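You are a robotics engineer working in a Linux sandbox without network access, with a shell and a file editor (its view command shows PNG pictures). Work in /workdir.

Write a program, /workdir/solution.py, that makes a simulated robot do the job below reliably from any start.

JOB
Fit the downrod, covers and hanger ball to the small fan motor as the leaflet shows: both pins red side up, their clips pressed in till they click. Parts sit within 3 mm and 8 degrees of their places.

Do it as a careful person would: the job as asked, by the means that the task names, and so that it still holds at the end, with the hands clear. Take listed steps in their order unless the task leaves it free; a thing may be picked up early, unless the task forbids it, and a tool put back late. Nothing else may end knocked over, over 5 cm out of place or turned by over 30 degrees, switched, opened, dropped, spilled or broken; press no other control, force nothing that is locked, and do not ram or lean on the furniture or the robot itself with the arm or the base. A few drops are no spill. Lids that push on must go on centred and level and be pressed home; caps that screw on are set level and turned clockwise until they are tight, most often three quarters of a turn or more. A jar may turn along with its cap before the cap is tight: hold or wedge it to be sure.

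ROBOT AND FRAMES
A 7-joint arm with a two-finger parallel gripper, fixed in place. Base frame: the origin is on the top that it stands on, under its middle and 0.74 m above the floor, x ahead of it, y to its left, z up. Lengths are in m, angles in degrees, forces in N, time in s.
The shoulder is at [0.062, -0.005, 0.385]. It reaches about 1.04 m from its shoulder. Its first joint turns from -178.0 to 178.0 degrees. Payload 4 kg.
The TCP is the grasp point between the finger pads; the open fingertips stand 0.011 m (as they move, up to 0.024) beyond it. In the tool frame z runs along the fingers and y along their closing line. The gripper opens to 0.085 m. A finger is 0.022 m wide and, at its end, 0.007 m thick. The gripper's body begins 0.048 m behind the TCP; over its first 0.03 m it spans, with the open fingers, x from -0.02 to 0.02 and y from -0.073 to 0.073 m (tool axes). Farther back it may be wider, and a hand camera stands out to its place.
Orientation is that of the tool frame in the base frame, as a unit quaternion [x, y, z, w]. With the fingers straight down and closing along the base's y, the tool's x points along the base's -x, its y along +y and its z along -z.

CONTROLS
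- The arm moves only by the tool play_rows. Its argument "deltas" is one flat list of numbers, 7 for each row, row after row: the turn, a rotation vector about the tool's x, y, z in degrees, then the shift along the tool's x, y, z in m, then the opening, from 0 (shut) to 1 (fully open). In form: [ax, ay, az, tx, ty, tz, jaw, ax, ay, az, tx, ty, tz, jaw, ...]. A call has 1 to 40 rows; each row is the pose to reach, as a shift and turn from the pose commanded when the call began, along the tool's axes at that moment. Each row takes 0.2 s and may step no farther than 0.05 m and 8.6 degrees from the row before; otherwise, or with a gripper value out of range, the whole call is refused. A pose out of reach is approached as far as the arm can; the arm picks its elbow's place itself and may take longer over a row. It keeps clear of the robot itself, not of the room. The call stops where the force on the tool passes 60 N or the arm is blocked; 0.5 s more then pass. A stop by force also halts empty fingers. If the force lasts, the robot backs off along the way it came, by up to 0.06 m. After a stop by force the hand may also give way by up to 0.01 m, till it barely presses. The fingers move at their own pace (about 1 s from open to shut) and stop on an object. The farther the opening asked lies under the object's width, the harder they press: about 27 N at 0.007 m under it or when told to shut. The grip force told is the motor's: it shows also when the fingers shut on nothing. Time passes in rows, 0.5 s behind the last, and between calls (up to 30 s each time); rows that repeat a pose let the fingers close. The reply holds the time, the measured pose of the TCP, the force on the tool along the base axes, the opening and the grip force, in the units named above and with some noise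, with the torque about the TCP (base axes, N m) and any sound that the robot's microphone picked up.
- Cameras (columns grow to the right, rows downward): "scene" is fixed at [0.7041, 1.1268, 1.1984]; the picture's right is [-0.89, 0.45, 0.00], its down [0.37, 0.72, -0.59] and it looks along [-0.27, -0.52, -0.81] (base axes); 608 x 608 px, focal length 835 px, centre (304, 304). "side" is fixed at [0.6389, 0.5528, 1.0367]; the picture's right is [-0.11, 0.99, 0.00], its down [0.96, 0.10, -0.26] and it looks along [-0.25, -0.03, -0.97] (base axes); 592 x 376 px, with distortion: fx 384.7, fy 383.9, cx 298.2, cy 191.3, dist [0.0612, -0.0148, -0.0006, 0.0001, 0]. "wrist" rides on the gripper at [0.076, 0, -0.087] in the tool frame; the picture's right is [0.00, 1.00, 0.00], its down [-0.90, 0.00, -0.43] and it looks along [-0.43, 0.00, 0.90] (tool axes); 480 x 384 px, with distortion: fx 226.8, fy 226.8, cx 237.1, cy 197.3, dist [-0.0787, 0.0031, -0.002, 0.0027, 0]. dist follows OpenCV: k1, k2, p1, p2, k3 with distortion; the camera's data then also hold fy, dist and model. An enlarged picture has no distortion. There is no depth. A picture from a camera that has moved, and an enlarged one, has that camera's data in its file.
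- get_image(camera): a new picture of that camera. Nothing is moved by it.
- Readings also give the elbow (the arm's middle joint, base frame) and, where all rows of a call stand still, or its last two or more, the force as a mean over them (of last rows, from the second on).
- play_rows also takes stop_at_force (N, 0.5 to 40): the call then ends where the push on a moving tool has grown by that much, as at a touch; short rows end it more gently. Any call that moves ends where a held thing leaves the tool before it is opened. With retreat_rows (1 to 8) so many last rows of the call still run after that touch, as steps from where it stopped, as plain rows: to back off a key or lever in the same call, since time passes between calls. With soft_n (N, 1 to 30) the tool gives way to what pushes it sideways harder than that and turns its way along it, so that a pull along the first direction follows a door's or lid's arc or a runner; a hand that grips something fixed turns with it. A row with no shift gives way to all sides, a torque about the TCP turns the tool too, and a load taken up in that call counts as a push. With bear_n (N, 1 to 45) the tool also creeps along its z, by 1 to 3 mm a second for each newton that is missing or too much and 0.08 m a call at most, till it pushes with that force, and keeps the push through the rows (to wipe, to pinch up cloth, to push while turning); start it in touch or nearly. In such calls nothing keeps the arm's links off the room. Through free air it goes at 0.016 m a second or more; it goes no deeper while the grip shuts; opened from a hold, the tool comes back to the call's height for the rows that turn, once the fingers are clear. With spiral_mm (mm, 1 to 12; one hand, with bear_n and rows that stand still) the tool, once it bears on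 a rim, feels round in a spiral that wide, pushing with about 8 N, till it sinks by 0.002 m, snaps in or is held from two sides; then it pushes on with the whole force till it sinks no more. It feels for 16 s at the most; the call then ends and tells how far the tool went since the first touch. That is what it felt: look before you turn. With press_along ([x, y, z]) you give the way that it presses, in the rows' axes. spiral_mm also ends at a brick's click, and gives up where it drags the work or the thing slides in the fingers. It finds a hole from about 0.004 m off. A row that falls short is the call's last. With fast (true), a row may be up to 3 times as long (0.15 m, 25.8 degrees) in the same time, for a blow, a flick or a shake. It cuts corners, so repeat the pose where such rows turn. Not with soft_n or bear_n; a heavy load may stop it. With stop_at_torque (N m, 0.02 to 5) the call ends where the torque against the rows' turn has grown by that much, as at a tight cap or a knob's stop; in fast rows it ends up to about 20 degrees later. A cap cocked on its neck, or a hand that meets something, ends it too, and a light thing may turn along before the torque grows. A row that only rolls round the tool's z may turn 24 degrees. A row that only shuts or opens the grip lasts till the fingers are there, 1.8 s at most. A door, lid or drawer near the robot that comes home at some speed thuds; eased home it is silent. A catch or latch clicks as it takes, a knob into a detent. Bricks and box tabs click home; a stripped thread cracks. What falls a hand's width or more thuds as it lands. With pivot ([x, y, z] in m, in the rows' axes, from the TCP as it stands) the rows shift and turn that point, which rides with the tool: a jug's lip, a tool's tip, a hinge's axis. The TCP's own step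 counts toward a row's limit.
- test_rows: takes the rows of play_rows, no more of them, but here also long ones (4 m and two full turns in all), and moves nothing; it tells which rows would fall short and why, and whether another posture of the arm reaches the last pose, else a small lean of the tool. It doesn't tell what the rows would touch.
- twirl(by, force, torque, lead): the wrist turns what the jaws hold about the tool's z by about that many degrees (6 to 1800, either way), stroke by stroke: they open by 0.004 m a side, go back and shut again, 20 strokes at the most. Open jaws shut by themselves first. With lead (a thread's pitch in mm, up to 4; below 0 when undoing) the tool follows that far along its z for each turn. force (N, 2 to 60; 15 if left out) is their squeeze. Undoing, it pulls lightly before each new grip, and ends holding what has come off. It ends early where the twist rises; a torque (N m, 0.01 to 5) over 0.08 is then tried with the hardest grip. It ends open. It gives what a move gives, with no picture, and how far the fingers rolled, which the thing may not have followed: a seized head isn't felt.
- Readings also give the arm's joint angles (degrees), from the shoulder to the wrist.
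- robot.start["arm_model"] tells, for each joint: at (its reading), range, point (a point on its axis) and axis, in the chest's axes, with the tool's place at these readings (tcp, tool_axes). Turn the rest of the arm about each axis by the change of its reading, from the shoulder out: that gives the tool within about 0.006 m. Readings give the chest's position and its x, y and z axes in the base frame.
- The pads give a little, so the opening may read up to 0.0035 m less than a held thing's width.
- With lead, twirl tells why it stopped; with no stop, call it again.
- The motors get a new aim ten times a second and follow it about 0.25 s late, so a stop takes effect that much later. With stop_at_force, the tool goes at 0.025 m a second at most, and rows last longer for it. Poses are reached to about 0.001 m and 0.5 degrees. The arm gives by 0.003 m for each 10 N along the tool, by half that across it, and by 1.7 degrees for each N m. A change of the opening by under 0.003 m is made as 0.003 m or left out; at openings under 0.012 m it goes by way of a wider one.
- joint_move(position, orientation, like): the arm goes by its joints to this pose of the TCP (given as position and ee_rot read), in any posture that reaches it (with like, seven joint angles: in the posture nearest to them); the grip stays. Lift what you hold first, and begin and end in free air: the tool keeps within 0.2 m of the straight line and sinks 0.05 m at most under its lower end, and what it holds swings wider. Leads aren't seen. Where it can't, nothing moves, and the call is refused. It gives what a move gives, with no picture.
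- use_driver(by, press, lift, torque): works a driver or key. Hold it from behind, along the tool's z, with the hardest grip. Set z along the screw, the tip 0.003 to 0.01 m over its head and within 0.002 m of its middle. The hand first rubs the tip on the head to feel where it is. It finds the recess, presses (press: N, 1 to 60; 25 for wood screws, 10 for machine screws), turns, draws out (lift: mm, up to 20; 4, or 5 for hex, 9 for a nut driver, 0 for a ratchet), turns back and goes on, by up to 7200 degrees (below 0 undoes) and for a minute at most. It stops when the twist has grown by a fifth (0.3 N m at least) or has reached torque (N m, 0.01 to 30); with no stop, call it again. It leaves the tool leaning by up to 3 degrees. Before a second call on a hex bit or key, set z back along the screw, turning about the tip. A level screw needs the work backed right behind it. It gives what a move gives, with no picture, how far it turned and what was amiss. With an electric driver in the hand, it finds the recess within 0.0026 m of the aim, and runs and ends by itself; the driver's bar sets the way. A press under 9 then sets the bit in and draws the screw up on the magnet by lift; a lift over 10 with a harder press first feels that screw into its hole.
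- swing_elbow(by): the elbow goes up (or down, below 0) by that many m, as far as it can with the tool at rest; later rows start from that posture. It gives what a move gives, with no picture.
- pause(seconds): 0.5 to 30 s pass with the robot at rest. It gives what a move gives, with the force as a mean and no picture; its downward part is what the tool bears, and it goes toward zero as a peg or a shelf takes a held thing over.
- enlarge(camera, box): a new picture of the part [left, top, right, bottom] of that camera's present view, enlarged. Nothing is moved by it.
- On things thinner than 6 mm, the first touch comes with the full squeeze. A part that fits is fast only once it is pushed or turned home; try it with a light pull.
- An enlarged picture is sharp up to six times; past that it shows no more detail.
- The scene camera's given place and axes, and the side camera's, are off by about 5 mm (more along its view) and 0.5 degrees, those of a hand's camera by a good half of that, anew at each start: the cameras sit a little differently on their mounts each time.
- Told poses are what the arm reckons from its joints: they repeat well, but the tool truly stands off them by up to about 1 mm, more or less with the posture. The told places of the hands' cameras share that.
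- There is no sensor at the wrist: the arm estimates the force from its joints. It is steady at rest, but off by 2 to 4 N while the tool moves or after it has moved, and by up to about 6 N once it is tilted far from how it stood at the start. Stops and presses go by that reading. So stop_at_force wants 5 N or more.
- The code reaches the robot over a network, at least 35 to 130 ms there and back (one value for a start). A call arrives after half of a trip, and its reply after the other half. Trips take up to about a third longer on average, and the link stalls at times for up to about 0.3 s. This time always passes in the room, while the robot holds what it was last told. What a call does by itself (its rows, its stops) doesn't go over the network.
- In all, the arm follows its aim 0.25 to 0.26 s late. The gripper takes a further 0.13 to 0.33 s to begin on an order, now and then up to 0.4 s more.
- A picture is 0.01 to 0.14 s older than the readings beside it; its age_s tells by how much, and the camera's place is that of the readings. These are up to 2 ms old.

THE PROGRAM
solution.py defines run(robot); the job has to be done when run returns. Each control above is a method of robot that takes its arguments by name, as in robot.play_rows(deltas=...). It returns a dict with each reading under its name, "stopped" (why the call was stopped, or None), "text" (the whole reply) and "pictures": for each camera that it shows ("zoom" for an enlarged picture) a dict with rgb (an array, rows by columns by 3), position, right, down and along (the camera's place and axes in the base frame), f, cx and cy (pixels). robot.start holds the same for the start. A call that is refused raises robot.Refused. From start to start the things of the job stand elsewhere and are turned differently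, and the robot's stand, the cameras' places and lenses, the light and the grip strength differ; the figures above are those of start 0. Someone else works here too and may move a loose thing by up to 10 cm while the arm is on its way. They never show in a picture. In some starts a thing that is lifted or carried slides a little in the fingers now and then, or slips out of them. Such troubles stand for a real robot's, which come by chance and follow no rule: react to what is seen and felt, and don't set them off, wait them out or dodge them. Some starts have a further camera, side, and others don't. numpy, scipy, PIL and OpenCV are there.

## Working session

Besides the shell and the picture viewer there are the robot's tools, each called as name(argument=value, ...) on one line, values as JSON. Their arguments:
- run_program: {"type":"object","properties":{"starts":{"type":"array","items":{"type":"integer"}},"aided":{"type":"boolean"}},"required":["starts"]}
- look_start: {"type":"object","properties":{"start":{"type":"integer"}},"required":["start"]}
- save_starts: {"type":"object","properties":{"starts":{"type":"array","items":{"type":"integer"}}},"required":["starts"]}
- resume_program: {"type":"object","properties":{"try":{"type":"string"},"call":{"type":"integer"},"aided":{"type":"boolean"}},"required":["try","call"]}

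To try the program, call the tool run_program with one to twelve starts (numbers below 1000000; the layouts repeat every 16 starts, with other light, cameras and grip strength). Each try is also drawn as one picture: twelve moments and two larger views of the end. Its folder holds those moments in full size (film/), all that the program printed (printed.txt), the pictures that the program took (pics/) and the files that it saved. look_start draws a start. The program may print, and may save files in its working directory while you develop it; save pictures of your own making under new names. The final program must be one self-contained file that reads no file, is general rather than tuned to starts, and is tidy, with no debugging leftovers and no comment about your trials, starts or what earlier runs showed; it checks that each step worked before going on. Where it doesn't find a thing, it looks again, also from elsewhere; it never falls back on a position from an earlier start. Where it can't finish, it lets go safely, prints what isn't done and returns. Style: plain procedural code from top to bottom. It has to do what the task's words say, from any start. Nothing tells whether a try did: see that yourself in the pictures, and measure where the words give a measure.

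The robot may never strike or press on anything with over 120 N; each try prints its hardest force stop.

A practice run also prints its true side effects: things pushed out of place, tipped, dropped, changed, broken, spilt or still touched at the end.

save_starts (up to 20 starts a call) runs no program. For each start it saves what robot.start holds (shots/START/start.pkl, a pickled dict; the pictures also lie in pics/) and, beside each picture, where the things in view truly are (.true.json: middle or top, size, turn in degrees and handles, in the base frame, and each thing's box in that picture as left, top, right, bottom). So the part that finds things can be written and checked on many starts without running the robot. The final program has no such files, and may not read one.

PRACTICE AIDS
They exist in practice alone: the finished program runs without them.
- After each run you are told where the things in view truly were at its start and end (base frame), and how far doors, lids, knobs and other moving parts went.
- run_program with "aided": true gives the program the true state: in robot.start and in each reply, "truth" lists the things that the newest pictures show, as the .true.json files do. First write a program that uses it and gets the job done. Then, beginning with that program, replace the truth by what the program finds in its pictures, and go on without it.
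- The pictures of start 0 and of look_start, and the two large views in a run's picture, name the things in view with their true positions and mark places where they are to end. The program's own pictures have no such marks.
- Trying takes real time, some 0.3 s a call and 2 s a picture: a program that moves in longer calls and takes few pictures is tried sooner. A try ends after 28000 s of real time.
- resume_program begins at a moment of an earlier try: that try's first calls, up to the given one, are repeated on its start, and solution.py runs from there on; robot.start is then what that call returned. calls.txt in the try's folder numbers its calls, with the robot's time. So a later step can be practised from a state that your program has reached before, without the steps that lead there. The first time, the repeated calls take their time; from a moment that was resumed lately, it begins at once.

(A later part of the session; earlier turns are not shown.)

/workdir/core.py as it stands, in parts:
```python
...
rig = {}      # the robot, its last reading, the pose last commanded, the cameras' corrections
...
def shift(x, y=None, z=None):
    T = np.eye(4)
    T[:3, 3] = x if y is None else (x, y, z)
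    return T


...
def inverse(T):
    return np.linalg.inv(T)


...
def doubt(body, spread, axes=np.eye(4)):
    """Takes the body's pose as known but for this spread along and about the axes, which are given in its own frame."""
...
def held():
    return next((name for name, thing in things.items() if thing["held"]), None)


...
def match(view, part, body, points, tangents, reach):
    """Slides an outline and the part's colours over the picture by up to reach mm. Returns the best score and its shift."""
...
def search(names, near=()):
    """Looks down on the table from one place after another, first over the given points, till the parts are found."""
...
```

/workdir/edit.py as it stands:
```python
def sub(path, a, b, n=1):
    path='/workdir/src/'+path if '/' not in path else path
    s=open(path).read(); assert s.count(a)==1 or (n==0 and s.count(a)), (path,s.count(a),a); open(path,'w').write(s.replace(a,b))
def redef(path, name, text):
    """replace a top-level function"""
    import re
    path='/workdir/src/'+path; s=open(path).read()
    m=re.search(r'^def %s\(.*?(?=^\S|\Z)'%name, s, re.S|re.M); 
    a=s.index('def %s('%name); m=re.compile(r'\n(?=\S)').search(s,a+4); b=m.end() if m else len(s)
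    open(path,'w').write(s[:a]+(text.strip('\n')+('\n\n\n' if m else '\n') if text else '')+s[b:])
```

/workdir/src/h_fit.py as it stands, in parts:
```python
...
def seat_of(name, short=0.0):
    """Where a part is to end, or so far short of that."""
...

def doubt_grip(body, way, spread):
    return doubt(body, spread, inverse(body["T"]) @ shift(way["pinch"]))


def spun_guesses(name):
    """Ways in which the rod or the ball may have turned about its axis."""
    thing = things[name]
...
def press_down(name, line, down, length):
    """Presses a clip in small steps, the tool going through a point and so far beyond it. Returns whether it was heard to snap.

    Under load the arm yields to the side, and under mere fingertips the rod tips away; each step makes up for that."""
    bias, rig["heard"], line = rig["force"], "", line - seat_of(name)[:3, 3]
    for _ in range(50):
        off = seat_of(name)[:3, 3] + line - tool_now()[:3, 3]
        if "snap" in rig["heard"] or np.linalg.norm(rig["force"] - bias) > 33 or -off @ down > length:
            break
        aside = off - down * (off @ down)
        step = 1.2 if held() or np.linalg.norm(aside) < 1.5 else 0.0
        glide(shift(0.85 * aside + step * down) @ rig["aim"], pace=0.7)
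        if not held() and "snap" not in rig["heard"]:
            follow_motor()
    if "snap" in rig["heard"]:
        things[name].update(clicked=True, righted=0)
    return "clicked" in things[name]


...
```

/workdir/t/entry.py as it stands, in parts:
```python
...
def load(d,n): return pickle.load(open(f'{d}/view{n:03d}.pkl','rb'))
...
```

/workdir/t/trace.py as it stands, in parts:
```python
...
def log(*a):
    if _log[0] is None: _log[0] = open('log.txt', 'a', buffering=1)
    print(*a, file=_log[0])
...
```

```bash
cd /workdir && cat > t/cyaw.py <<'E'
# clip press: lateral force and hand travel against the final true yaw
import pickle,sys,re,glob,numpy as np
which=sys.argv[1]; rows=[]
num=lambda s:[float(x) for x in s.split()]
for b in sys.argv[2:]:
  for d in sorted(glob.glob(f'runs/{b}_start*')):
    L=open(d+'/log.txt').read().split('\n')
    i=[k for k,l in enumerate(L) if l.startswith('>> click_home '+which)]
    if len(i)!=1: continue
    i=i[0]; P=re.compile(r'#\d+ play_.*? t [\d.]+ \[([^\]]*)\] \[([^\]]*)\] F \[([^\]]*)\] w ([\d.]+)')
    pre=[P.search(l) for l in L[:i] if P.search(l)][-1]; steps=[]; snap=False
    mis=[l for l in L[:i] if which+' clip change' in l][-1]; cl=re.search(r'now \[([^\]]*)\] \[([^\]]*)\]',mis)
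    pn=re.search(r'now \[([^\]]*)\] \[([^\]]*)\]',[l for l in L[:i] if which+' pin change' in l][-1])
    for l in L[i:]:
        m=P.search(l)
        if m:
            steps.append(m)
            if 'snap' in l: snap=True; break
        if l.startswith('>> let_go'): break
    if not snap: continue
    j=[k for k,l in enumerate(L) if k>i and l.startswith('>> inspect_clip')][0]
    v=int([re.match(r'\s+view (\d+) wrist',l) for l in L[j:] if re.match(r'\s+view (\d+) wrist',l)][0][1])
    dd=pickle.load(open(f'{d}/view{v:03d}.pkl','rb')); tr=dd['truth']; z=.117 if which=='lower' else .237
    c=[t for t in tr if 'clip' in t['name'] and abs(t['centre'][2]-z)<.004]; p=[t for t in tr if 'pin' in t['name'] and abs(t['centre'][2]-z+.01)<.004]
    if not c or not p: continue
    yaw=(c[0]['yaw']-p[0]['yaw']+180)%360-180
    F=np.array(num(steps[-2][3]))-num(pre[3]); dp=np.array(num(steps[-2][1]))-num(pre[1])
    hy=num(steps[-2][2]); 
    rows.append([yaw,*F,*dp,(hy[0]%180)-90,num(cl[2])[0],num(pn[2])[0]])
    print(d[5:].replace('_start',' '),'yaw %+d'%yaw,'F',np.round(F,1),'dp',np.round(dp,1),'hand',hy[:2],'clip est',num(cl[2]),'pin est',num(pn[2]),'n',len(steps))
R=np.array(rows); print('mean',R.mean(0).round(1),'sd',R.std(0).round(1)); print('corr',np.corrcoef(R.T)[0].round(2))
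E
python3 -m t.cyaw lower 033 035 036 037; python3 -m t.cyaw upper 033 036 037 | tail -2
```

```text
033 236 yaw +2 F [-1.1  1.3  6.3] dp [-1.4  0.7 -5.5] hand [89.8, 24.7] clip est [-0.7, 0.6, -1.9] pin est [0.4, 0.2, -1.3] n 9
033 237 yaw -1 F [1.7 1.7 9.6] dp [ 0.3  0.1 -5.5] hand [90.1, 32.0] clip est [0.3, 0.2, 0.4] pin est [0.3, 0.5, -0.1] n 9
033 238 yaw -7 F [-0.6  3.4  9.2] dp [ 0.7  1.8 -6.9] hand [-91.1, -32.4] clip est [-0.8, 0.1, -0.3] pin est [0.1, 0.4, 0.3] n 10
033 240 yaw -5 F [0.3 4.9 7.8] dp [ 0.1  1.2 -6.8] hand [90.3, 32.2] clip est [1.2, -0.3, -0.1] pin est [-0.4, 0.1, -2.0] n 11
033 241 yaw -7 F [0.2 2.8 5. ] dp [ 1.1  0.4 -6.5] hand [-92.7, -30.1] clip est [-0.5, -0.4, 0.3] pin est [0.1, 0.3, 0.6] n 9
033 242 yaw -3 F [-0.3  3.8  8.7] dp [ 0.   2.6 -6.8] hand [88.9, 38.1] clip est [-1.0, 0.1, -0.1] pin est [0.3, -0.4, 2.5] n 12
033 243 yaw +0 F [-0.4  2.  10. ] dp [-1.7  0.4 -5.3] hand [-91.0, -30.3] clip est [-0.5, -0.6, 0.5] pin est [0.2, 0.1, 0.4] n 9
033 244 yaw -1 F [-0.3  2.5 11.4] dp [-0.6  1.3 -5.3] hand [90.0, 32.2] clip est [1.1, -0.0, -0.4] pin est [-0.1, 0.3, -2.6] n 10
033 245 yaw +2 F [ 1.5 -0.9  4.1] dp [-0.1  1.9 -5.1] hand [-88.2, -32.1] clip est [1.9, 0.1, -0.7] pin est [0.4, 0.7, -1.0] n 7
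033 246 yaw +4 F [ 2.  -0.8  5.5] dp [-1.2  0.7 -4.5] hand [-89.3, -32.0] clip est [0.7, -0.1, -0.5] pin est [0.0, 0.4, -1.6] n 6
033 247 yaw +6 F [2.  0.  7.9] dp [-2.   0.2 -4.2] hand [-89.1, -40.6] clip est [1.0, -0.2, 0.1] pin est [-0.2, 0.3, -3.6] n 7
036 252 yaw +2 F [ 2.  -0.6  5.5] dp [-1.   0.5 -4.5] hand [89.9, 32.8] clip est [-0.7, -0.2, -0.3] pin est [0.2, 0.3, 0.1] n 7
036 253 yaw -1 F [-0.1  3.1 12.8] dp [-0.2  1.3 -6. ] hand [90.0, 29.8] clip est [0.8, -0.8, -0.1] pin est [-0.6, 0.3, -1.4] n 11
036 254 yaw -3 F [1.  1.  7.9] dp [ 0.8  0.1 -5.2] hand [-92.4, -32.6] clip est [1.0, -0.4, -0.1] pin est [0.3, 0.2, -1.9] n 8
036 255 yaw -1 F [-0.2  5.9 12.5] dp [-0.2  1.2 -6.6] hand [92.0, 31.8] clip est [1.9, 0.2, -0.8] pin est [0.0, 0.2, -1.6] n 12
036 256 yaw -2 F [-0.3  2.2  6.9] dp [-0.2  1.6 -6.1] hand [88.4, 31.6] clip est [-1.8, -0.2, -0.1] pin est [0.1, 0.0, -0.8] n 9
036 257 yaw +1 F [ 0.5  0.5 10.9] dp [-0.2  0.1 -4.9] hand [-88.3, -32.3] clip est [0.6, -0.0, 0.1] pin est [0.1, 0.5, -0.9] n 9
036 258 yaw +1 F [-0.8  4.5 10.6] dp [-0.5  1.1 -8.2] hand [90.5, 25.6] clip est [1.3, 0.2, -0.6] pin est [-0.2, 0.2, -1.7] n 14
036 259 yaw -4 F [-0.9  4.3  9.1] dp [ 0.2  0.9 -5.8] hand [-92.4, -22.8] clip est [-0.9, 0.0, 0.1] pin est [0.2, 0.2, 0.0] n 9
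036 261 yaw +2 F [0.1 0.3 4. ] dp [ 0.4  0.4 -5.3] hand [92.2, 25.8] clip est [1.3, 0.2, 0.1] pin est [-0.0, 0.2, -1.2] n 7
036 262 yaw +1 F [-0.2  2.4  6.3] dp [ 0.2  0.4 -5.5] hand [-88.6, -39.5] clip est [1.2, -0.5, -0.8] pin est [0.2, 0.5, -1.4] n 8
036 263 yaw -3 F [0.7 2.2 6.7] dp [ 0.3  0.  -4.4] hand [88.7, 32.1] clip est [-1.2, 0.3, 0.2] pin est [0.2, 0.3, 0.2] n 8
037 264 yaw -5 F [-0.6  5.3 10.5] dp [ 0.2  1.3 -7.9] hand [89.5, 32.2] clip est [-0.4, 0.4, -0.1] pin est [-0.1, -0.0, -1.1] n 11
037 265 yaw +0 F [ 0.9 -0.1  7.1] dp [-0.3  0.5 -5.3] hand [89.5, 31.8] clip est [-0.5, 0.2, 0.2] pin est [-0.4, -0.2, 0.1] n 8
037 266 yaw -3 F [ 1.3 -0.2  4.5] dp [ 0.5  0.8 -4.9] hand [88.2, 24.1] clip est [-1.5, 0.0, -0.3] pin est [0.4, 0.2, 0.7] n 7
037 267 yaw -2 F [-1.4  2.9 11. ] dp [-0.4  1.1 -4.5] hand [90.1, 32.6] clip est [0.1, 0.1, -0.1] pin est [0.1, 0.0, -0.2] n 10
037 268 yaw +0 F [0.5 0.3 4.9] dp [-0.5  0.2 -5. ] hand [89.2, 31.7] clip est [-0.8, 0.0, -0.4] pin est [-0.3, -0.0, -0.4] n 8
037 269 yaw -5 F [ 0.8  5.2 12.7] dp [-0.1  1.3 -6.4] hand [90.2, 30.7] clip est [1.0, -0.0, -0.1] pin est [0.1, 0.3, -0.2] n 12
037 270 yaw -1 F [ 0.   0.2 10.7] dp [-0.2 -0.1 -5.5] hand [-89.8, -32.6] clip est [-0.6, 0.1, -0.1] pin est [0.5, 0.6, 1.8] n 10
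037 271 yaw -3 F [ 0.8  4.3 10.3] dp [-0.1  1.  -7.4] hand [89.5, 31.6] clip est [-1.2, 0.2, -0.4] pin est [0.3, -0.3, -0.9] n 11
037 272 yaw +0 F [-1.   3.1  9. ] dp [ 0.7  0.4 -3.6] hand [90.8, 25.0] clip est [0.9, -0.4, -0.1] pin est [0.9, -0.3, -1.0] n 9
037 273 yaw +0 F [-1.2  3.6  9.2] dp [ 0.6  0.6 -4.3] hand [-89.5, -31.8] clip est [0.2, -0.1, -0.1] pin est [0.6, 0.3, -1.3] n 8
037 274 yaw +3 F [ 1.7  5.1 12.1] dp [-0.6  1.2 -8. ] hand [89.3, 32.6] clip est [-0.9, -0.3, -0.5] pin est [-0.1, 0.2, 0.2] n 14
037 275 yaw -1 F [ 0.9  4.5 11.8] dp [-0.2  0.9 -5.7] hand [90.0, 25.2] clip est [0.5, 0.1, -0.3] pin est [0.3, 0.2, -1.2] n 10
mean [-1.   0.3  2.4  8.6 -0.2  0.8 -5.7 -0.2  0.1  0.1] sd [2.9 1.  2.  2.6 0.7 0.6 1.1 1.2 1.  0.3]
corr [ 1.    0.35 -0.5  -0.17 -0.66 -0.29  0.39  0.58  0.3  -0.03]
mean [-0.1 -0.6  0.2  7.5 -0.2  0.1 -5.1  0.3  0.1  0.6] sd [1.  1.  1.1 3.2 0.9 0.7 0.5 1.5 1.3 1.2]
corr [ 1.   -0.05 -0.16  0.18 -0.08  0.06 -0.05  0.72  0.52  0.3 ]
```

```bash
cd /workdir && cat > t/cyaw2.py <<'E'
import pickle,sys,re,glob,numpy as np
which=sys.argv[1]; rows=[]
num=lambda s:np.array([float(x) for x in s.split()])
for b in sys.argv[2:]:
  for d in sorted(glob.glob(f'runs/{b}_start*')):
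    L=open(d+'/log.txt').read().split('\n')
    i=[k for k,l in enumerate(L) if l.startswith('>> click_home '+which)]
    if len(i)!=1: continue
    i=i[0]; P=re.compile(r'#\d+ play_.*? t [\d.]+ \[([^\]]*)\] \[([^\]]*)\] F \[([^\]]*)\] w ([\d.]+)')
    pre=[P.search(l) for l in L[:i] if P.search(l)][-1]; steps=[]; snap=False
    cl=re.search(r'now \[([^\]]*)\] \[([^\]]*)\]',[l for l in L[:i] if which+' clip change' in l][-1])
    pn=re.search(r'now \[([^\]]*)\] \[([^\]]*)\]',[l for l in L[:i] if which+' pin change' in l][-1])
    for l in L[i:]:
        m=P.search(l)
        if m:
            steps.append(m)
            if 'snap' in l: snap=True; break
        if l.startswith('>> let_go'): break
    if not snap: continue
    W=lambda ls:[int(m[1]) for l in ls if (m:=re.match(r'\s+view (\d+) wrist',l))]
    j=[k for k,l in enumerate(L) if k>i and l.startswith('>> inspect_clip')][0]
    z=.117 if which=='lower' else .237
    def tru(v,dz):
        tr=pickle.load(open(f'{d}/view{v:03d}.pkl','rb'))['truth']
        return [t for t in tr if 'clip' in t['name'] and abs(t['centre'][2]-z-dz)<.012],[t for t in tr if 'pin' in t['name'] and abs(t['centre'][2]-z+.01)<.004],[t for t in tr if 'motor' in t['name']]
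    c,p,mo=tru(W(L[j:])[0],0)
    if not c or not p: continue
    yaw=(c[0]['yaw']-p[0]['yaw']+180)%360-180
    c0,p0,m0=tru(W(L[:i])[-1],0.005); c1,_,m1=tru(W(L[:i])[-2],0.018)
    y0=(c0[0]['yaw']-p0[0]['yaw']+180)%360-180 if c0 and p0 else np.nan
    y1=(c1[0]['yaw']-m1[0]['yaw']+180)%360-180 if c1 and m1 else np.nan
    F=num(steps[-2][3])-num(pre[3]); dp=np.mean([num(s[1]) for s in steps[-2:]],0)-num(pre[1]); dl=num(steps[-1][1])-num(pre[1])
    cx=num(pn[1])[0]-36.55-num(cl[1])[0]; cy=num(pn[1])[1]-num(cl[1])[1]
    rows.append([yaw,y1,y0,(num(pre[2])[0]%180)-90,num(cl[2])[0],cx,cy,dp[0],dl[0],dl[0]-cx,dp[1],F[0],F[1],F[2]])
R=np.array(rows); R=R[~np.isnan(R).any(1)]; names='yaw y_free y_inhole hand est cx cy dpx dlx dlx-cx dpy Fx Fy Fz'.split()
np.set_printoptions(linewidth=200,precision=2,suppress=True)
print(len(R)); print(names); print('mean',R.mean(0)); print('sd  ',R.std(0)); print('corr',np.corrcoef(R.T)[0]); print('corr free',np.corrcoef(R.T)[1])
def reg(y,*xs):
    A=np.c_[np.ones(len(R)),R[:,[names.index(x) for x in xs]]]; Y=R[:,names.index(y)]; w=np.linalg.lstsq(A,Y,rcond=None)[0]; print(y,xs,w,'res %.2f'%np.std(Y-A@w))
reg('y_free','hand'); reg('y_free','hand','est'); reg('yaw','hand'); reg('yaw','hand','dpx'); reg('yaw','hand','dpx','Fy'); reg('yaw','hand','cx','dlx-cx','Fy'); reg('yaw','hand','dpx','Fy','Fx'); reg('Fy','cy','dpy','Fz')
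E
python3 -m t.cyaw2 lower 026 033 035 036 037; python3 -m t.cyaw2 upper 026 033 036 037
```

```text
Traceback (most recent call last):
  File "/workdir/t/cyaw2.py", line 21, in <module>
    j=[k for k,l in enumerate(L) if k>i and l.startswith('>> inspect_clip')][0]
      ~~~~~~~~~~~~~~~~~~~~~~~~~~~~~~~~~~~~~~~~~~~~~~~~~~~~~~~~~~~~~~~~~~~~~~^^^
IndexError: list index out of range
Traceback (most recent call last):
  File "/workdir/t/cyaw2.py", line 21, in <module>
    j=[k for k,l in enumerate(L) if k>i and l.startswith('>> inspect_clip')][0]
      ~~~~~~~~~~~~~~~~~~~~~~~~~~~~~~~~~~~~~~~~~~~~~~~~~~~~~~~~~~~~~~~~~~~~~~^^^
IndexError: list index out of range
```

```bash
cd /workdir && python3 -m t.cyaw2 lower 033 035 036 037; python3 -m t.cyaw2 upper 033 035 036 037
```

```text
34
['yaw', 'y_free', 'y_inhole', 'hand', 'est', 'cx', 'cy', 'dpx', 'dlx', 'dlx-cx', 'dpy', 'Fx', 'Fy', 'Fz']
mean [-1.   -0.12 -0.15 -0.16  0.09 -0.11  0.25 -0.09 -0.02  0.09  0.86  0.28  2.37  8.6 ]
sd   [2.94 1.08 1.09 1.24 1.01 0.28 0.4  0.6  0.56 0.53 0.54 0.98 1.98 2.63]
corr [ 1.    0.46  0.44  0.55  0.3   0.14  0.05 -0.66 -0.61 -0.72 -0.29  0.35 -0.5  -0.17]
corr free [ 0.46  1.    0.89  0.76  0.79 -0.03 -0.01 -0.21 -0.22 -0.22 -0.16  0.07 -0.09  0.12]
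y_free ('hand',) [-0.01  0.66] res 0.70
y_free ('hand', 'est') [-0.11  0.35  0.53] res 0.60
yaw ('hand',) [-0.78  1.31] res 2.45
yaw ('hand', 'dpx') [-1.09  1.   -2.78] res 1.83
yaw ('hand', 'dpx', 'Fy') [ 0.14  0.96 -2.42 -0.51] res 1.55
yaw ('hand', 'cx', 'dlx-cx', 'Fy') [ 0.5   1.    0.41 -3.08 -0.43] res 1.37
yaw ('hand', 'dpx', 'Fy', 'Fx') [-0.15  0.96 -2.39 -0.43  0.37] res 1.52
Fy ('cy', 'dpy', 'Fz') [-2.7   0.56  0.97  0.48] res 1.31
32
['yaw', 'y_free', 'y_inhole', 'hand', 'est', 'cx', 'cy', 'dpx', 'dlx', 'dlx-cx', 'dpy', 'Fx', 'Fy', 'Fz']
mean [-0.09  0.19  0.09  0.37  0.13  0.01  0.48 -0.27 -0.34 -0.34  0.09 -0.55  0.22  7.48]
sd   [1.01 1.49 1.01 1.52 1.32 0.28 1.01 0.84 0.91 0.89 0.64 1.03 1.1  3.24]
corr [ 1.    0.63  0.8   0.72  0.52 -0.11  0.22 -0.03  0.02  0.05 -0.01 -0.05 -0.16  0.18]
corr free [ 0.63  1.    0.55  0.95  0.84  0.07  0.6  -0.02 -0.03 -0.05  0.   -0.03  0.01  0.37]
y_free ('hand',) [-0.15  0.93] res 0.46
y_free ('hand', 'est') [-0.14  0.88  0.06] res 0.46
yaw ('hand',) [-0.27  0.48] res 0.71
yaw ('hand', 'dpx') [-0.27  0.48  0.01] res 0.71
yaw ('hand', 'dpx', 'Fy') [-0.23  0.47  0.04 -0.12] res 0.69
yaw ('hand', 'cx', 'dlx-cx', 'Fy') [-0.21  0.48 -0.27  0.11 -0.1 ] res 0.68
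yaw ('hand', 'dpx', 'Fy', 'Fx') [-0.22  0.47  0.04 -0.13  0.01] res 0.69
Fy ('cy', 'dpy', 'Fz') [ 0.17 -0.03  0.06  0.01] res 1.10
```

```bash
cd /workdir && cat > e1.py <<'E'
from edit import *
redef('h_fit.py','doubt_grip','''
def doubt_grip(body, way, spread):
    """Doubts how a part sits in the fingers. A clip can only lie flat between the pads."""
    flat = 0.1 if "wire" in body["shape"] else 1.0
    return doubt(body, spread * [1, 1, 1, flat, 1, flat], inverse(body["T"]) @ shift(way["pinch"]))
''')
sub('h_fit.py','''    Under load the arm yields to the side, and under mere fingertips the rod tips away; each step makes up for that."""
    bias, rig["heard"], line = rig["force"], "", line - seat_of(name)[:3, 3]
''','''    Under load the arm yields to the side, and under mere fingertips the rod tips away; each step makes up for that.
    Along the pin the steps are gentle, since they would twist a held clip."""
    bias, rig["heard"], line = rig["force"], "", line - seat_of(name)[:3, 3]
    axes, gains = seat_of(name)[:3, :3], np.array([0.3 if held() else 0.85, 0.85, 0.85])
''')
sub('h_fit.py','shift(0.85 * aside + step * down)','shift(axes @ (gains * (aside @ axes)) + step * down)')
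E
python3 e1.py && ./build.sh t/full.py && grep -n "doubt_grip" src/*.py && cp -r src src_038
(timeout 500 python3 -m t.mock 3 2>&1 | tail -15)
```

```text
src/h_fit.py:128:def doubt_grip(body, way, spread):
src/h_fit.py:166:    return [doubt_grip(dict(T=T, shape=thing["shape"], held=True), thing["way"], 2 * IN_THE_FINGERS) for T in poses]
src/h_fit.py:196:        doubt_grip(thing, thing["way"], IN_THE_FINGERS * [slack, 1, slack, 1, slack, 1])
    low lower pin [77, 77, 87, 87] [ 133. -137.   77.] [  97. -154.   87.] turn 7 cpu 0
    edge lower pin [  80. -140.] [  80. -140.]
    low lower pin [133, 133, 157, 125] [ 114. -143.   82.] [ 95.  -0. 125.] turn 8 cpu 1
    low lower clip [154, 154, 249, 189] [-145.  -94.  107.] [-52.  23. 190.] turn 1 cpu 2
    edge cover [ 280. -158.] [ 296. -100.]
    low cover [218, 380, 380, 355] [289. -96. 143.] [ -0.   7. 355.] turn 63 cpu 3
    edge ring [-105. -194.] [-110. -134.]
    low ring [161, 396, 396, 286] [-113. -135.   77.] [ -2.   6. 287.] turn 23 cpu 5
    low canopy [166, 325, 325, 325] [-199.  -47.  116.] [-16.  59. 325.] turn 145 cpu 1
    ball stations 5
    low ball [158, 158, 380, 320] [275.  55. 108.] [-45.  -0. 320.] turn 30 cpu 3
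    low upper pin [134, 134, 307, 247] [312.  -6.  84.] [ 85.  -0. 248.] turn 11 cpu 2
    low upper clip [162, 162, 317, 317] [-205. -111.  115.] [-52.   5. 317.] turn 1 cpu 0
   least {'lower pin': (0.4, 'push', 'push_through'), 'lower clip': (-0.6, 'set_jaws', 'sj'), 'upper pin': (0.4, 'push', 'push_through')}
   bad [] cpu 93
```

run_program(starts=[276,277,278,279,280,281,282,283,284,285,286,287], aided=true)

```text
start 276: the program ran to its end; ended at 464 s after 280 calls; force stops 0; side effects: none; picture: runs/038_start276/film.png
truly, at the start (base frame, m): short downrod middle [0.588, 0.352, 0.085], turned 70.0 degrees; cross pin middle [0.663, 0.5, 0.014], turned -45.0 degrees; coupling cover middle [0.776, 0.198, 0.053], turned -172.0 degrees; trim ring middle [0.542, -0.068, 0.012], turned -85.0 degrees; white canopy middle [0.332, -0.085, 0.035], turned 135.0 degrees; hanger ball middle [0.666, 0.416, 0.035], turned 15.0 degrees; cross pin middle [0.704, 0.112, 0.013], turned 158.0 degrees; small fan motor middle [0.51, 0.183, 0.066], turned 45.0 degrees; green kit board middle [0.532, 0.161, 0.017], turned 45.0 degrees
truly, at the end (base frame, m): short downrod middle [0.511, 0.182, 0.167], turned 45.0 degrees; cross pin middle [0.663, 0.5, 0.014], turned -45.0 degrees; coupling cover middle [0.588, 0.299, 0.046], turned -54.0 degrees; trim ring middle [0.542, -0.068, 0.012], turned -85.0 degrees; white canopy middle [0.332, -0.086, 0.035], turned 135.0 degrees; hanger ball middle [0.666, 0.416, 0.035], turned 15.0 degrees; cross pin middle [0.511, 0.182, 0.107], turned 45.0 degrees; small fan motor middle [0.511, 0.182, 0.066], turned 45.0 degrees; green kit board middle [0.532, 0.161, 0.017], turned 45.0 degrees
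Trying again: the cover slipped out of the fingers.
Stopped: there is no way to take the cover. Not fitted: cover, ring, canopy, ball, upper pin, upper clip.

start 277: the program ran to its end; ended at 1094 s after 738 calls; force stops 0; side effects: none; picture: runs/038_start277/film.png
truly, at the start (base frame, m): short downrod middle [0.588, 0.282, 0.085], turned 70.0 degrees; cross pin middle [0.589, 0.347, 0.014], turned 33.0 degrees; coupling cover middle [0.824, 0.292, 0.053], turned 8.0 degrees; trim ring middle [0.232, -0.176, 0.005], turned 54.0 degrees; white canopy middle [0.303, -0.006, 0.035], turned -169.0 degrees; hanger ball middle [0.666, 0.345, 0.035], turned 15.0 degrees; cross pin middle [0.765, 0.092, 0.011], turned 10.0 degrees; spring clip middle [0.445, -0.112, 0.034], turned 45.0 degrees; spring clip middle [0.487, -0.069, 0.034], turned 45.0 degrees; downrod leaflet middle [0.333, 0.325, 0.133], turned 49.0 degrees; small fan motor middle [0.511, 0.112, 0.066], turned 45.0 degrees
truly, at the end (base frame, m): short downrod middle [0.51, 0.112, 0.167], turned 44.0 degrees; cross pin middle [0.511, 0.112, 0.107], turned 45.0 degrees; coupling cover middle [0.511, 0.112, 0.126], turned -22.0 degrees; trim ring middle [0.511, 0.112, 0.149], turned 174.0 degrees; white canopy middle [0.511, 0.112, 0.181], turned -55.0 degrees; hanger ball middle [0.51, 0.111, 0.22], turned 44.0 degrees; cross pin middle [0.511, 0.112, 0.227], turned 44.0 degrees; spring clip middle [0.494, 0.1, 0.237], turned 43.0 degrees; small fan motor middle [0.51, 0.112, 0.066], turned 45.0 degrees; green kit board middle [0.532, 0.091, 0.017], turned 45.0 degrees; downrod leaflet middle [0.333, 0.325, 0.133], turned 49.0 degrees
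Trying again: the lower pin slipped out of the fingers.
Trying again: the upper pin slipped out of the fingers.
Trying again: the upper pin slipped out of the fingers.

start 278: the program ran to its end; ended at 853 s after 612 calls; force stops 0; side effects: none; picture: runs/038_start278/film.png
truly, at the start (base frame, m): short downrod middle [0.588, 0.281, 0.085], turned 70.0 degrees; cross pin middle [0.624, 0.254, 0.014], turned 51.0 degrees; coupling cover middle [0.783, 0.294, 0.053], turned 81.0 degrees; trim ring middle [0.487, -0.166, 0.014], turned -86.0 degrees; white canopy middle [0.34, -0.049, 0.035], turned 3.0 degrees; hanger ball middle [0.666, 0.345, 0.035], turned 15.0 degrees; cross pin middle [0.615, 0.017, 0.014], turned -162.0 degrees; small fan motor middle [0.511, 0.112, 0.066], turned 45.0 degrees; green kit board middle [0.532, 0.091, 0.017], turned 45.0 degrees; downrod leaflet middle [0.323, 0.327, 0.133], turned 53.0 degrees
truly, at the end (base frame, m): short downrod middle [0.511, 0.112, 0.167], turned 46.0 degrees; cross pin middle [0.511, 0.111, 0.227], turned 45.0 degrees; coupling cover middle [0.511, 0.111, 0.126], turned 52.0 degrees; trim ring middle [0.511, 0.112, 0.149], turned -41.0 degrees; white canopy middle [0.511, 0.112, 0.181], turned 140.0 degrees; hanger ball middle [0.511, 0.111, 0.22], turned 45.0 degrees; cross pin middle [0.511, 0.111, 0.107], turned 45.0 degrees; spring clip middle [0.494, 0.099, 0.237], turned 47.0 degrees; small fan motor middle [0.511, 0.112, 0.066], turned 45.0 degrees; green kit board middle [0.532, 0.09, 0.017], turned 45.0 degrees; downrod leaflet middle [0.323, 0.327, 0.133], turned 53.0 degrees

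start 279: the program ran to its end; ended at 828 s after 570 calls; force stops 0; side effects: none; picture: runs/038_start279/film.png
truly, at the start (base frame, m): short downrod middle [0.217, 0.615, 0.085], turned 115.0 degrees; cross pin middle [0.278, 0.588, 0.014], turned -106.0 degrees; coupling cover middle [0.47, 0.771, 0.051], turned 128.0 degrees; trim ring middle [0.481, 0.341, 0.012], turned -15.0 degrees; white canopy middle [0.318, 0.097, 0.035], turned -140.0 degrees; hanger ball middle [0.227, 0.715, 0.035], turned 60.0 degrees; cross pin middle [0.369, 0.649, 0.014], turned -32.0 degrees; small fan motor middle [0.282, 0.44, 0.066], turned 90.0 degrees; green kit board middle [0.312, 0.44, 0.017], turned 90.0 degrees
truly, at the end (base frame, m): short downrod middle [0.282, 0.439, 0.167], turned 90.0 degrees; cross pin middle [0.282, 0.44, 0.107], turned 90.0 degrees; coupling cover middle [0.282, 0.44, 0.126], turned 129.0 degrees; trim ring middle [0.282, 0.44, 0.149], turned 16.0 degrees; white canopy middle [0.283, 0.44, 0.181], turned 12.0 degrees; hanger ball middle [0.282, 0.439, 0.22], turned 90.0 degrees; cross pin middle [0.282, 0.439, 0.227], turned 90.0 degrees; spring clip middle [0.279, 0.418, 0.237], turned 91.0 degrees; small fan motor middle [0.282, 0.44, 0.066], turned 90.0 degrees; green kit board middle [0.312, 0.44, 0.017], turned 90.0 degrees; downrod leaflet middle [0.006, 0.464, 0.133], turned 85.0 degrees

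start 280: the program ran to its end; ended at 1130 s after 773 calls; force stops 0; side effects: none; picture: runs/038_start280/film.png
truly, at the start (base frame, m): short downrod middle [0.588, 0.352, 0.085], turned 70.0 degrees; cross pin middle [0.858, 0.34, 0.013], turned -85.0 degrees; coupling cover middle [0.714, 0.211, 0.053], turned 40.0 degrees; trim ring middle [0.344, -0.121, 0.014], turned 112.0 degrees; white canopy middle [0.329, 0.07, 0.035], turned -12.0 degrees; hanger ball middle [0.666, 0.416, 0.035], turned 15.0 degrees; cross pin middle [0.814, 0.232, 0.016], turned -45.0 degrees; spring clip middle [0.445, -0.041, 0.034], turned 45.0 degrees; downrod leaflet middle [0.306, 0.363, 0.133], turned 39.0 degrees; small fan motor middle [0.51, 0.183, 0.066], turned 45.0 degrees; green kit board middle [0.532, 0.161, 0.017], turned 45.0 degrees
truly, at the end (base frame, m): short downrod middle [0.51, 0.182, 0.167], turned 44.0 degrees; cross pin middle [0.51, 0.182, 0.227], turned 44.0 degrees; coupling cover middle [0.509, 0.182, 0.126], turned 26.0 degrees; trim ring middle [0.51, 0.182, 0.149], turned 74.0 degrees; white canopy middle [0.51, 0.183, 0.181], turned 110.0 degrees; hanger ball middle [0.51, 0.182, 0.22], turned 44.0 degrees; cross pin middle [0.511, 0.183, 0.107], turned 45.0 degrees; spring clip middle [0.493, 0.17, 0.237], turned 44.0 degrees; small fan motor middle [0.511, 0.182, 0.066], turned 45.0 degrees; green kit board middle [0.532, 0.161, 0.017], turned 45.0 degrees; downrod leaflet middle [0.306, 0.363, 0.133], turned 39.0 degrees
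Trying again: the upper pin slipped out of the fingers.
Trying again: the upper pin slipped out of the fingers.

start 281: the program ran to its end; ended at 802 s after 560 calls; force stops 0; side effects: none; picture: runs/038_start281/film.png
truly, at the start (base frame, m): short downrod middle [0.588, 0.352, 0.085], turned 70.0 degrees; cross pin middle [0.622, 0.039, 0.014], turned -137.0 degrees; coupling cover middle [0.825, 0.349, 0.053], turned 66.0 degrees; trim ring middle [0.499, -0.078, 0.014], turned 12.0 degrees; white canopy middle [0.339, 0.073, 0.035], turned -35.0 degrees; hanger ball middle [0.666, 0.416, 0.035], turned 15.0 degrees; cross pin middle [0.556, -0.021, 0.012], turned -31.0 degrees; spring clip middle [0.445, -0.041, 0.034], turned 45.0 degrees; spring clip middle [0.487, 0.001, 0.034], turned 45.0 degrees; small fan motor middle [0.51, 0.183, 0.066], turned 45.0 degrees; green kit board middle [0.532, 0.161, 0.017], turned 45.0 degrees; downrod leaflet middle [0.32, 0.391, 0.133], turned 34.0 degrees
truly, at the end (base frame, m): short downrod middle [0.51, 0.182, 0.167], turned 46.0 degrees; cross pin middle [0.511, 0.182, 0.107], turned 45.0 degrees; coupling cover middle [0.511, 0.182, 0.126], turned 52.0 degrees; trim ring middle [0.511, 0.182, 0.149], turned 88.0 degrees; white canopy middle [0.51, 0.182, 0.181], turned 86.0 degrees; hanger ball middle [0.51, 0.182, 0.22], turned 46.0 degrees; cross pin middle [0.51, 0.182, 0.227], turned 46.0 degrees; spring clip middle [0.493, 0.169, 0.237], turned 47.0 degrees; small fan motor middle [0.511, 0.182, 0.066], turned 45.0 degrees; green kit board middle [0.532, 0.161, 0.017], turned 45.0 degrees; downrod leaflet middle [0.32, 0.391, 0.133], turned 34.0 degrees

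start 282: the program ran to its end; ended at 859 s after 602 calls; force stops 0; side effects: none; picture: runs/038_start282/film.png
truly, at the start (base frame, m): short downrod middle [0.624, 0.388, 0.085], turned 70.0 degrees; cross pin middle [0.771, 0.169, 0.011], turned -86.0 degrees; coupling cover middle [0.867, 0.318, 0.053], turned -4.0 degrees; trim ring middle [0.561, -0.02, 0.014], turned 142.0 degrees; white canopy middle [0.355, 0.076, 0.035], turned 45.0 degrees; hanger ball middle [0.701, 0.451, 0.035], turned 15.0 degrees; cross pin middle [0.599, 0.072, 0.014], turned -160.0 degrees; spring clip middle [0.48, -0.006, 0.034], turned 45.0 degrees; spring clip middle [0.523, 0.037, 0.034], turned 45.0 degrees; small fan motor middle [0.546, 0.218, 0.066], turned 45.0 degrees; green kit board middle [0.567, 0.197, 0.017], turned 45.0 degrees; downrod leaflet middle [0.348, 0.371, 0.133], turned 44.0 degrees
truly, at the end (base frame, m): short downrod middle [0.546, 0.218, 0.167], turned 44.0 degrees; cross pin middle [0.546, 0.218, 0.227], turned 44.0 degrees; coupling cover middle [0.545, 0.217, 0.126], turned 11.0 degrees; trim ring middle [0.545, 0.217, 0.149], turned 172.0 degrees; white canopy middle [0.546, 0.217, 0.181], turned 149.0 degrees; hanger ball middle [0.545, 0.217, 0.22], turned 44.0 degrees; cross pin middle [0.546, 0.218, 0.107], turned 45.0 degrees; spring clip middle [0.529, 0.206, 0.237], turned 44.0 degrees; small fan motor middle [0.546, 0.218, 0.066], turned 45.0 degrees; green kit board middle [0.567, 0.197, 0.017], turned 45.0 degrees; downrod leaflet middle [0.348, 0.371, 0.133], turned 44.0 degrees

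start 283: the program ran to its end; ended at 821 s after 591 calls; force stops 0; side effects: none; picture: runs/038_start283/film.png
truly, at the start (base frame, m): short downrod middle [0.217, 0.615, 0.085], turned 115.0 degrees; cross pin middle [0.45, 0.42, 0.014], turned 179.0 degrees; coupling cover middle [0.383, 0.773, 0.053], turned -88.0 degrees; trim ring middle [0.468, 0.322, 0.014], turned -14.0 degrees; white canopy middle [0.275, 0.238, 0.035], turned -142.0 degrees; hanger ball middle [0.227, 0.715, 0.035], turned 60.0 degrees; cross pin middle [0.467, 0.536, 0.013], turned -23.0 degrees; small fan motor middle [0.282, 0.44, 0.066], turned 90.0 degrees; green kit board middle [0.312, 0.44, 0.017], turned 90.0 degrees; downrod leaflet middle [-0.002, 0.464, 0.133], turned 83.0 degrees
truly, at the end (base frame, m): short downrod middle [0.282, 0.44, 0.167], turned 91.0 degrees; cross pin middle [0.282, 0.439, 0.227], turned 91.0 degrees; coupling cover middle [0.282, 0.439, 0.126], turned -88.0 degrees; trim ring middle [0.282, 0.439, 0.149], turned 30.0 degrees; white canopy middle [0.282, 0.44, 0.181], turned -21.0 degrees; hanger ball middle [0.282, 0.439, 0.22], turned 91.0 degrees; cross pin middle [0.282, 0.44, 0.107], turned 90.0 degrees; spring clip middle [0.28, 0.419, 0.237], turned 91.0 degrees; small fan motor middle [0.282, 0.44, 0.066], turned 90.0 degrees; green kit board middle [0.312, 0.44, 0.017], turned 90.0 degrees; downrod leaflet middle [-0.002, 0.464, 0.133], turned 83.0 degrees

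start 284: the program ran to its end; ended at 894 s after 621 calls; force stops 0; side effects: none; picture: runs/038_start284/film.png
truly, at the start (base frame, m): short downrod middle [0.402, 0.143, 0.085], turned -110.0 degrees; cross pin middle [0.404, 0.088, 0.014], turned -35.0 degrees; coupling cover middle [0.269, 0.34, 0.053], turned 136.0 degrees; trim ring middle [0.33, 0.441, 0.012], turned 18.0 degrees; white canopy middle [0.658, 0.407, 0.035], turned 48.0 degrees; hanger ball middle [0.324, 0.079, 0.035], turned -165.0 degrees; cross pin middle [0.423, 0.448, 0.014], turned -139.0 degrees; spring clip middle [0.545, 0.536, 0.034], turned -135.0 degrees; spring clip middle [0.503, 0.494, 0.034], turned -135.0 degrees; small fan motor middle [0.479, 0.312, 0.066], turned -135.0 degrees; green kit board middle [0.458, 0.334, 0.017], turned -135.0 degrees; downrod leaflet middle [0.653, 0.105, 0.133], turned -130.0 degrees
truly, at the end (base frame, m): short downrod middle [0.479, 0.312, 0.167], turned -135.0 degrees; cross pin middle [0.479, 0.312, 0.107], turned -135.0 degrees; coupling cover middle [0.48, 0.313, 0.126], turned 45.0 degrees; trim ring middle [0.48, 0.313, 0.149], turned -43.0 degrees; white canopy middle [0.479, 0.313, 0.181], turned 47.0 degrees; hanger ball middle [0.479, 0.312, 0.22], turned -135.0 degrees; cross pin middle [0.479, 0.312, 0.227], turned -135.0 degrees; spring clip middle [0.496, 0.324, 0.237], turned -136.0 degrees; small fan motor middle [0.48, 0.312, 0.066], turned -135.0 degrees; green kit board middle [0.458, 0.334, 0.017], turned -135.0 degrees; downrod leaflet middle [0.653, 0.105, 0.133], turned -130.0 degrees
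The lower clip is in, but does not seem to stand square.

start 285: the program ran to its end; ended at 768 s after 563 calls; force stops 0; side effects: none; picture: runs/038_start285/film.png
truly, at the start (base frame, m): short downrod middle [0.588, 0.352, 0.085], turned 70.0 degrees; cross pin middle [0.648, 0.09, 0.014], turned -49.0 degrees; coupling cover middle [0.813, 0.324, 0.053], turned 55.0 degrees; trim ring middle [0.566, 0.013, 0.014], turned 125.0 degrees; white canopy middle [0.344, 0.073, 0.035], turned -137.0 degrees; hanger ball middle [0.666, 0.416, 0.035], turned 15.0 degrees; cross pin middle [0.641, 0.319, 0.014], turned 101.0 degrees; spring clip middle [0.445, -0.041, 0.034], turned 45.0 degrees; spring clip middle [0.487, 0.001, 0.034], turned 45.0 degrees; downrod leaflet middle [0.334, 0.41, 0.133], turned 47.0 degrees; small fan motor middle [0.511, 0.182, 0.066], turned 45.0 degrees; green kit board middle [0.532, 0.161, 0.017], turned 45.0 degrees
truly, at the end (base frame, m): short downrod middle [0.51, 0.182, 0.167], turned 45.0 degrees; cross pin middle [0.51, 0.182, 0.227], turned 46.0 degrees; coupling cover middle [0.51, 0.182, 0.126], turned 40.0 degrees; trim ring middle [0.51, 0.182, 0.149], turned 109.0 degrees; white canopy middle [0.511, 0.183, 0.181], turned -17.0 degrees; hanger ball middle [0.51, 0.182, 0.22], turned 46.0 degrees; cross pin middle [0.511, 0.182, 0.107], turned 45.0 degrees; spring clip middle [0.494, 0.17, 0.237], turned 46.0 degrees; small fan motor middle [0.511, 0.182, 0.066], turned 45.0 degrees; green kit board middle [0.532, 0.161, 0.017], turned 45.0 degrees; downrod leaflet middle [0.334, 0.41, 0.133], turned 47.0 degrees

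start 286: the program ran to its end; ended at 1012 s after 642 calls; force stops 0; side effects: none; picture: runs/038_start286/film.png
truly, at the start (base frame, m): short downrod middle [0.615, -0.217, 0.085], turned 25.0 degrees; cross pin middle [0.703, -0.476, 0.01], turned 137.0 degrees; coupling cover middle [0.737, -0.385, 0.053], turned -76.0 degrees; trim ring middle [0.234, -0.46, 0.014], turned -5.0 degrees; white canopy middle [0.234, -0.239, 0.035], turned 98.0 degrees; hanger ball middle [0.715, -0.227, 0.035], turned -30.0 degrees; cross pin middle [0.516, -0.415, 0.014], turned -2.0 degrees; spring clip middle [0.235, -0.394, 0.034], turned 0.0 degrees; spring clip middle [0.295, -0.394, 0.034], turned 0.0 degrees; small fan motor middle [0.44, -0.282, 0.066], turned 0.0 degrees; green kit board middle [0.44, -0.312, 0.017], turned 0.0 degrees; downrod leaflet middle [0.469, -0.011, 0.133], turned -3.0 degrees
truly, at the end (base frame, m): short downrod middle [0.44, -0.282, 0.167], turned -2.0 degrees; cross pin middle [0.703, -0.476, 0.01], turned 137.0 degrees; coupling cover middle [0.441, -0.282, 0.126], turned -65.0 degrees; trim ring middle [0.12, -0.382, 0.014], turned 114.0 degrees; white canopy middle [0.234, -0.239, 0.035], turned 98.0 degrees; hanger ball middle [0.715, -0.227, 0.035], turned -30.0 degrees; cross pin middle [0.44, -0.282, 0.107], turned -1.0 degrees; spring clip middle [0.235, -0.394, 0.034], turned 0.0 degrees; small fan motor middle [0.44, -0.282, 0.066], turned 0.0 degrees; green kit board middle [0.44, -0.312, 0.017], turned 0.0 degrees; teal t-shirt middle [-0.23, -0.27, 0.022], its own corners (two of the hem, then the upper outer ends) [[-0.207, -0.32, 0.003], [-0.236, -0.266, 0.002], [-0.168, -0.238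, 0.001], [-0.345, -0.314, 0.002]], the middle of its top edge [-0.265, -0.225, 0.002], 22% lying open
Stopped: there is no way to take the ring. Not fitted: ring, canopy, ball, upper pin, upper clip.

start 287: the program ran to its end; ended at 1210 s after 768 calls; force stops 0; side effects: none; picture: runs/038_start287/film.png
truly, at the start (base frame, m): short downrod middle [0.217, 0.615, 0.085], turned 115.0 degrees; cross pin middle [0.479, 0.691, 0.01], turned 155.0 degrees; coupling cover middle [0.455, 0.435, 0.053], turned 102.0 degrees; trim ring middle [0.237, 0.222, 0.014], turned 110.0 degrees; white canopy middle [0.278, 0.088, 0.035], turned 89.0 degrees; hanger ball middle [0.227, 0.715, 0.035], turned 60.0 degrees; cross pin middle [0.39, 0.697, 0.014], turned 2.0 degrees; spring clip middle [0.394, 0.236, 0.034], turned 90.0 degrees; spring clip middle [0.394, 0.296, 0.034], turned 90.0 degrees; small fan motor middle [0.282, 0.44, 0.066], turned 90.0 degrees; green kit board middle [0.312, 0.44, 0.017], turned 90.0 degrees; downrod leaflet middle [0.02, 0.475, 0.133], turned 93.0 degrees
truly, at the end (base frame, m): short downrod middle [0.282, 0.44, 0.167], turned 89.0 degrees; cross pin middle [0.282, 0.439, 0.227], turned 89.0 degrees; coupling cover middle [0.282, 0.439, 0.126], turned 117.0 degrees; trim ring middle [0.281, 0.439, 0.149], turned -130.0 degrees; white canopy middle [0.281, 0.439, 0.181], turned 172.0 degrees; hanger ball middle [0.282, 0.439, 0.22], turned 89.0 degrees; cross pin middle [0.282, 0.441, 0.107], turned 90.0 degrees; spring clip middle [0.278, 0.419, 0.237], turned 88.0 degrees; small fan motor middle [0.282, 0.44, 0.066], turned 90.0 degrees; green kit board middle [0.312, 0.44, 0.017], turned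 90.0 degrees; downrod leaflet middle [0.02, 0.475, 0.133], turned 93.0 degrees
Trying again: the canopy slipped out of the fingers.
Trying again: the upper pin slipped out of the fingers.
Trying again: the upper pin is not seen where it was.
```

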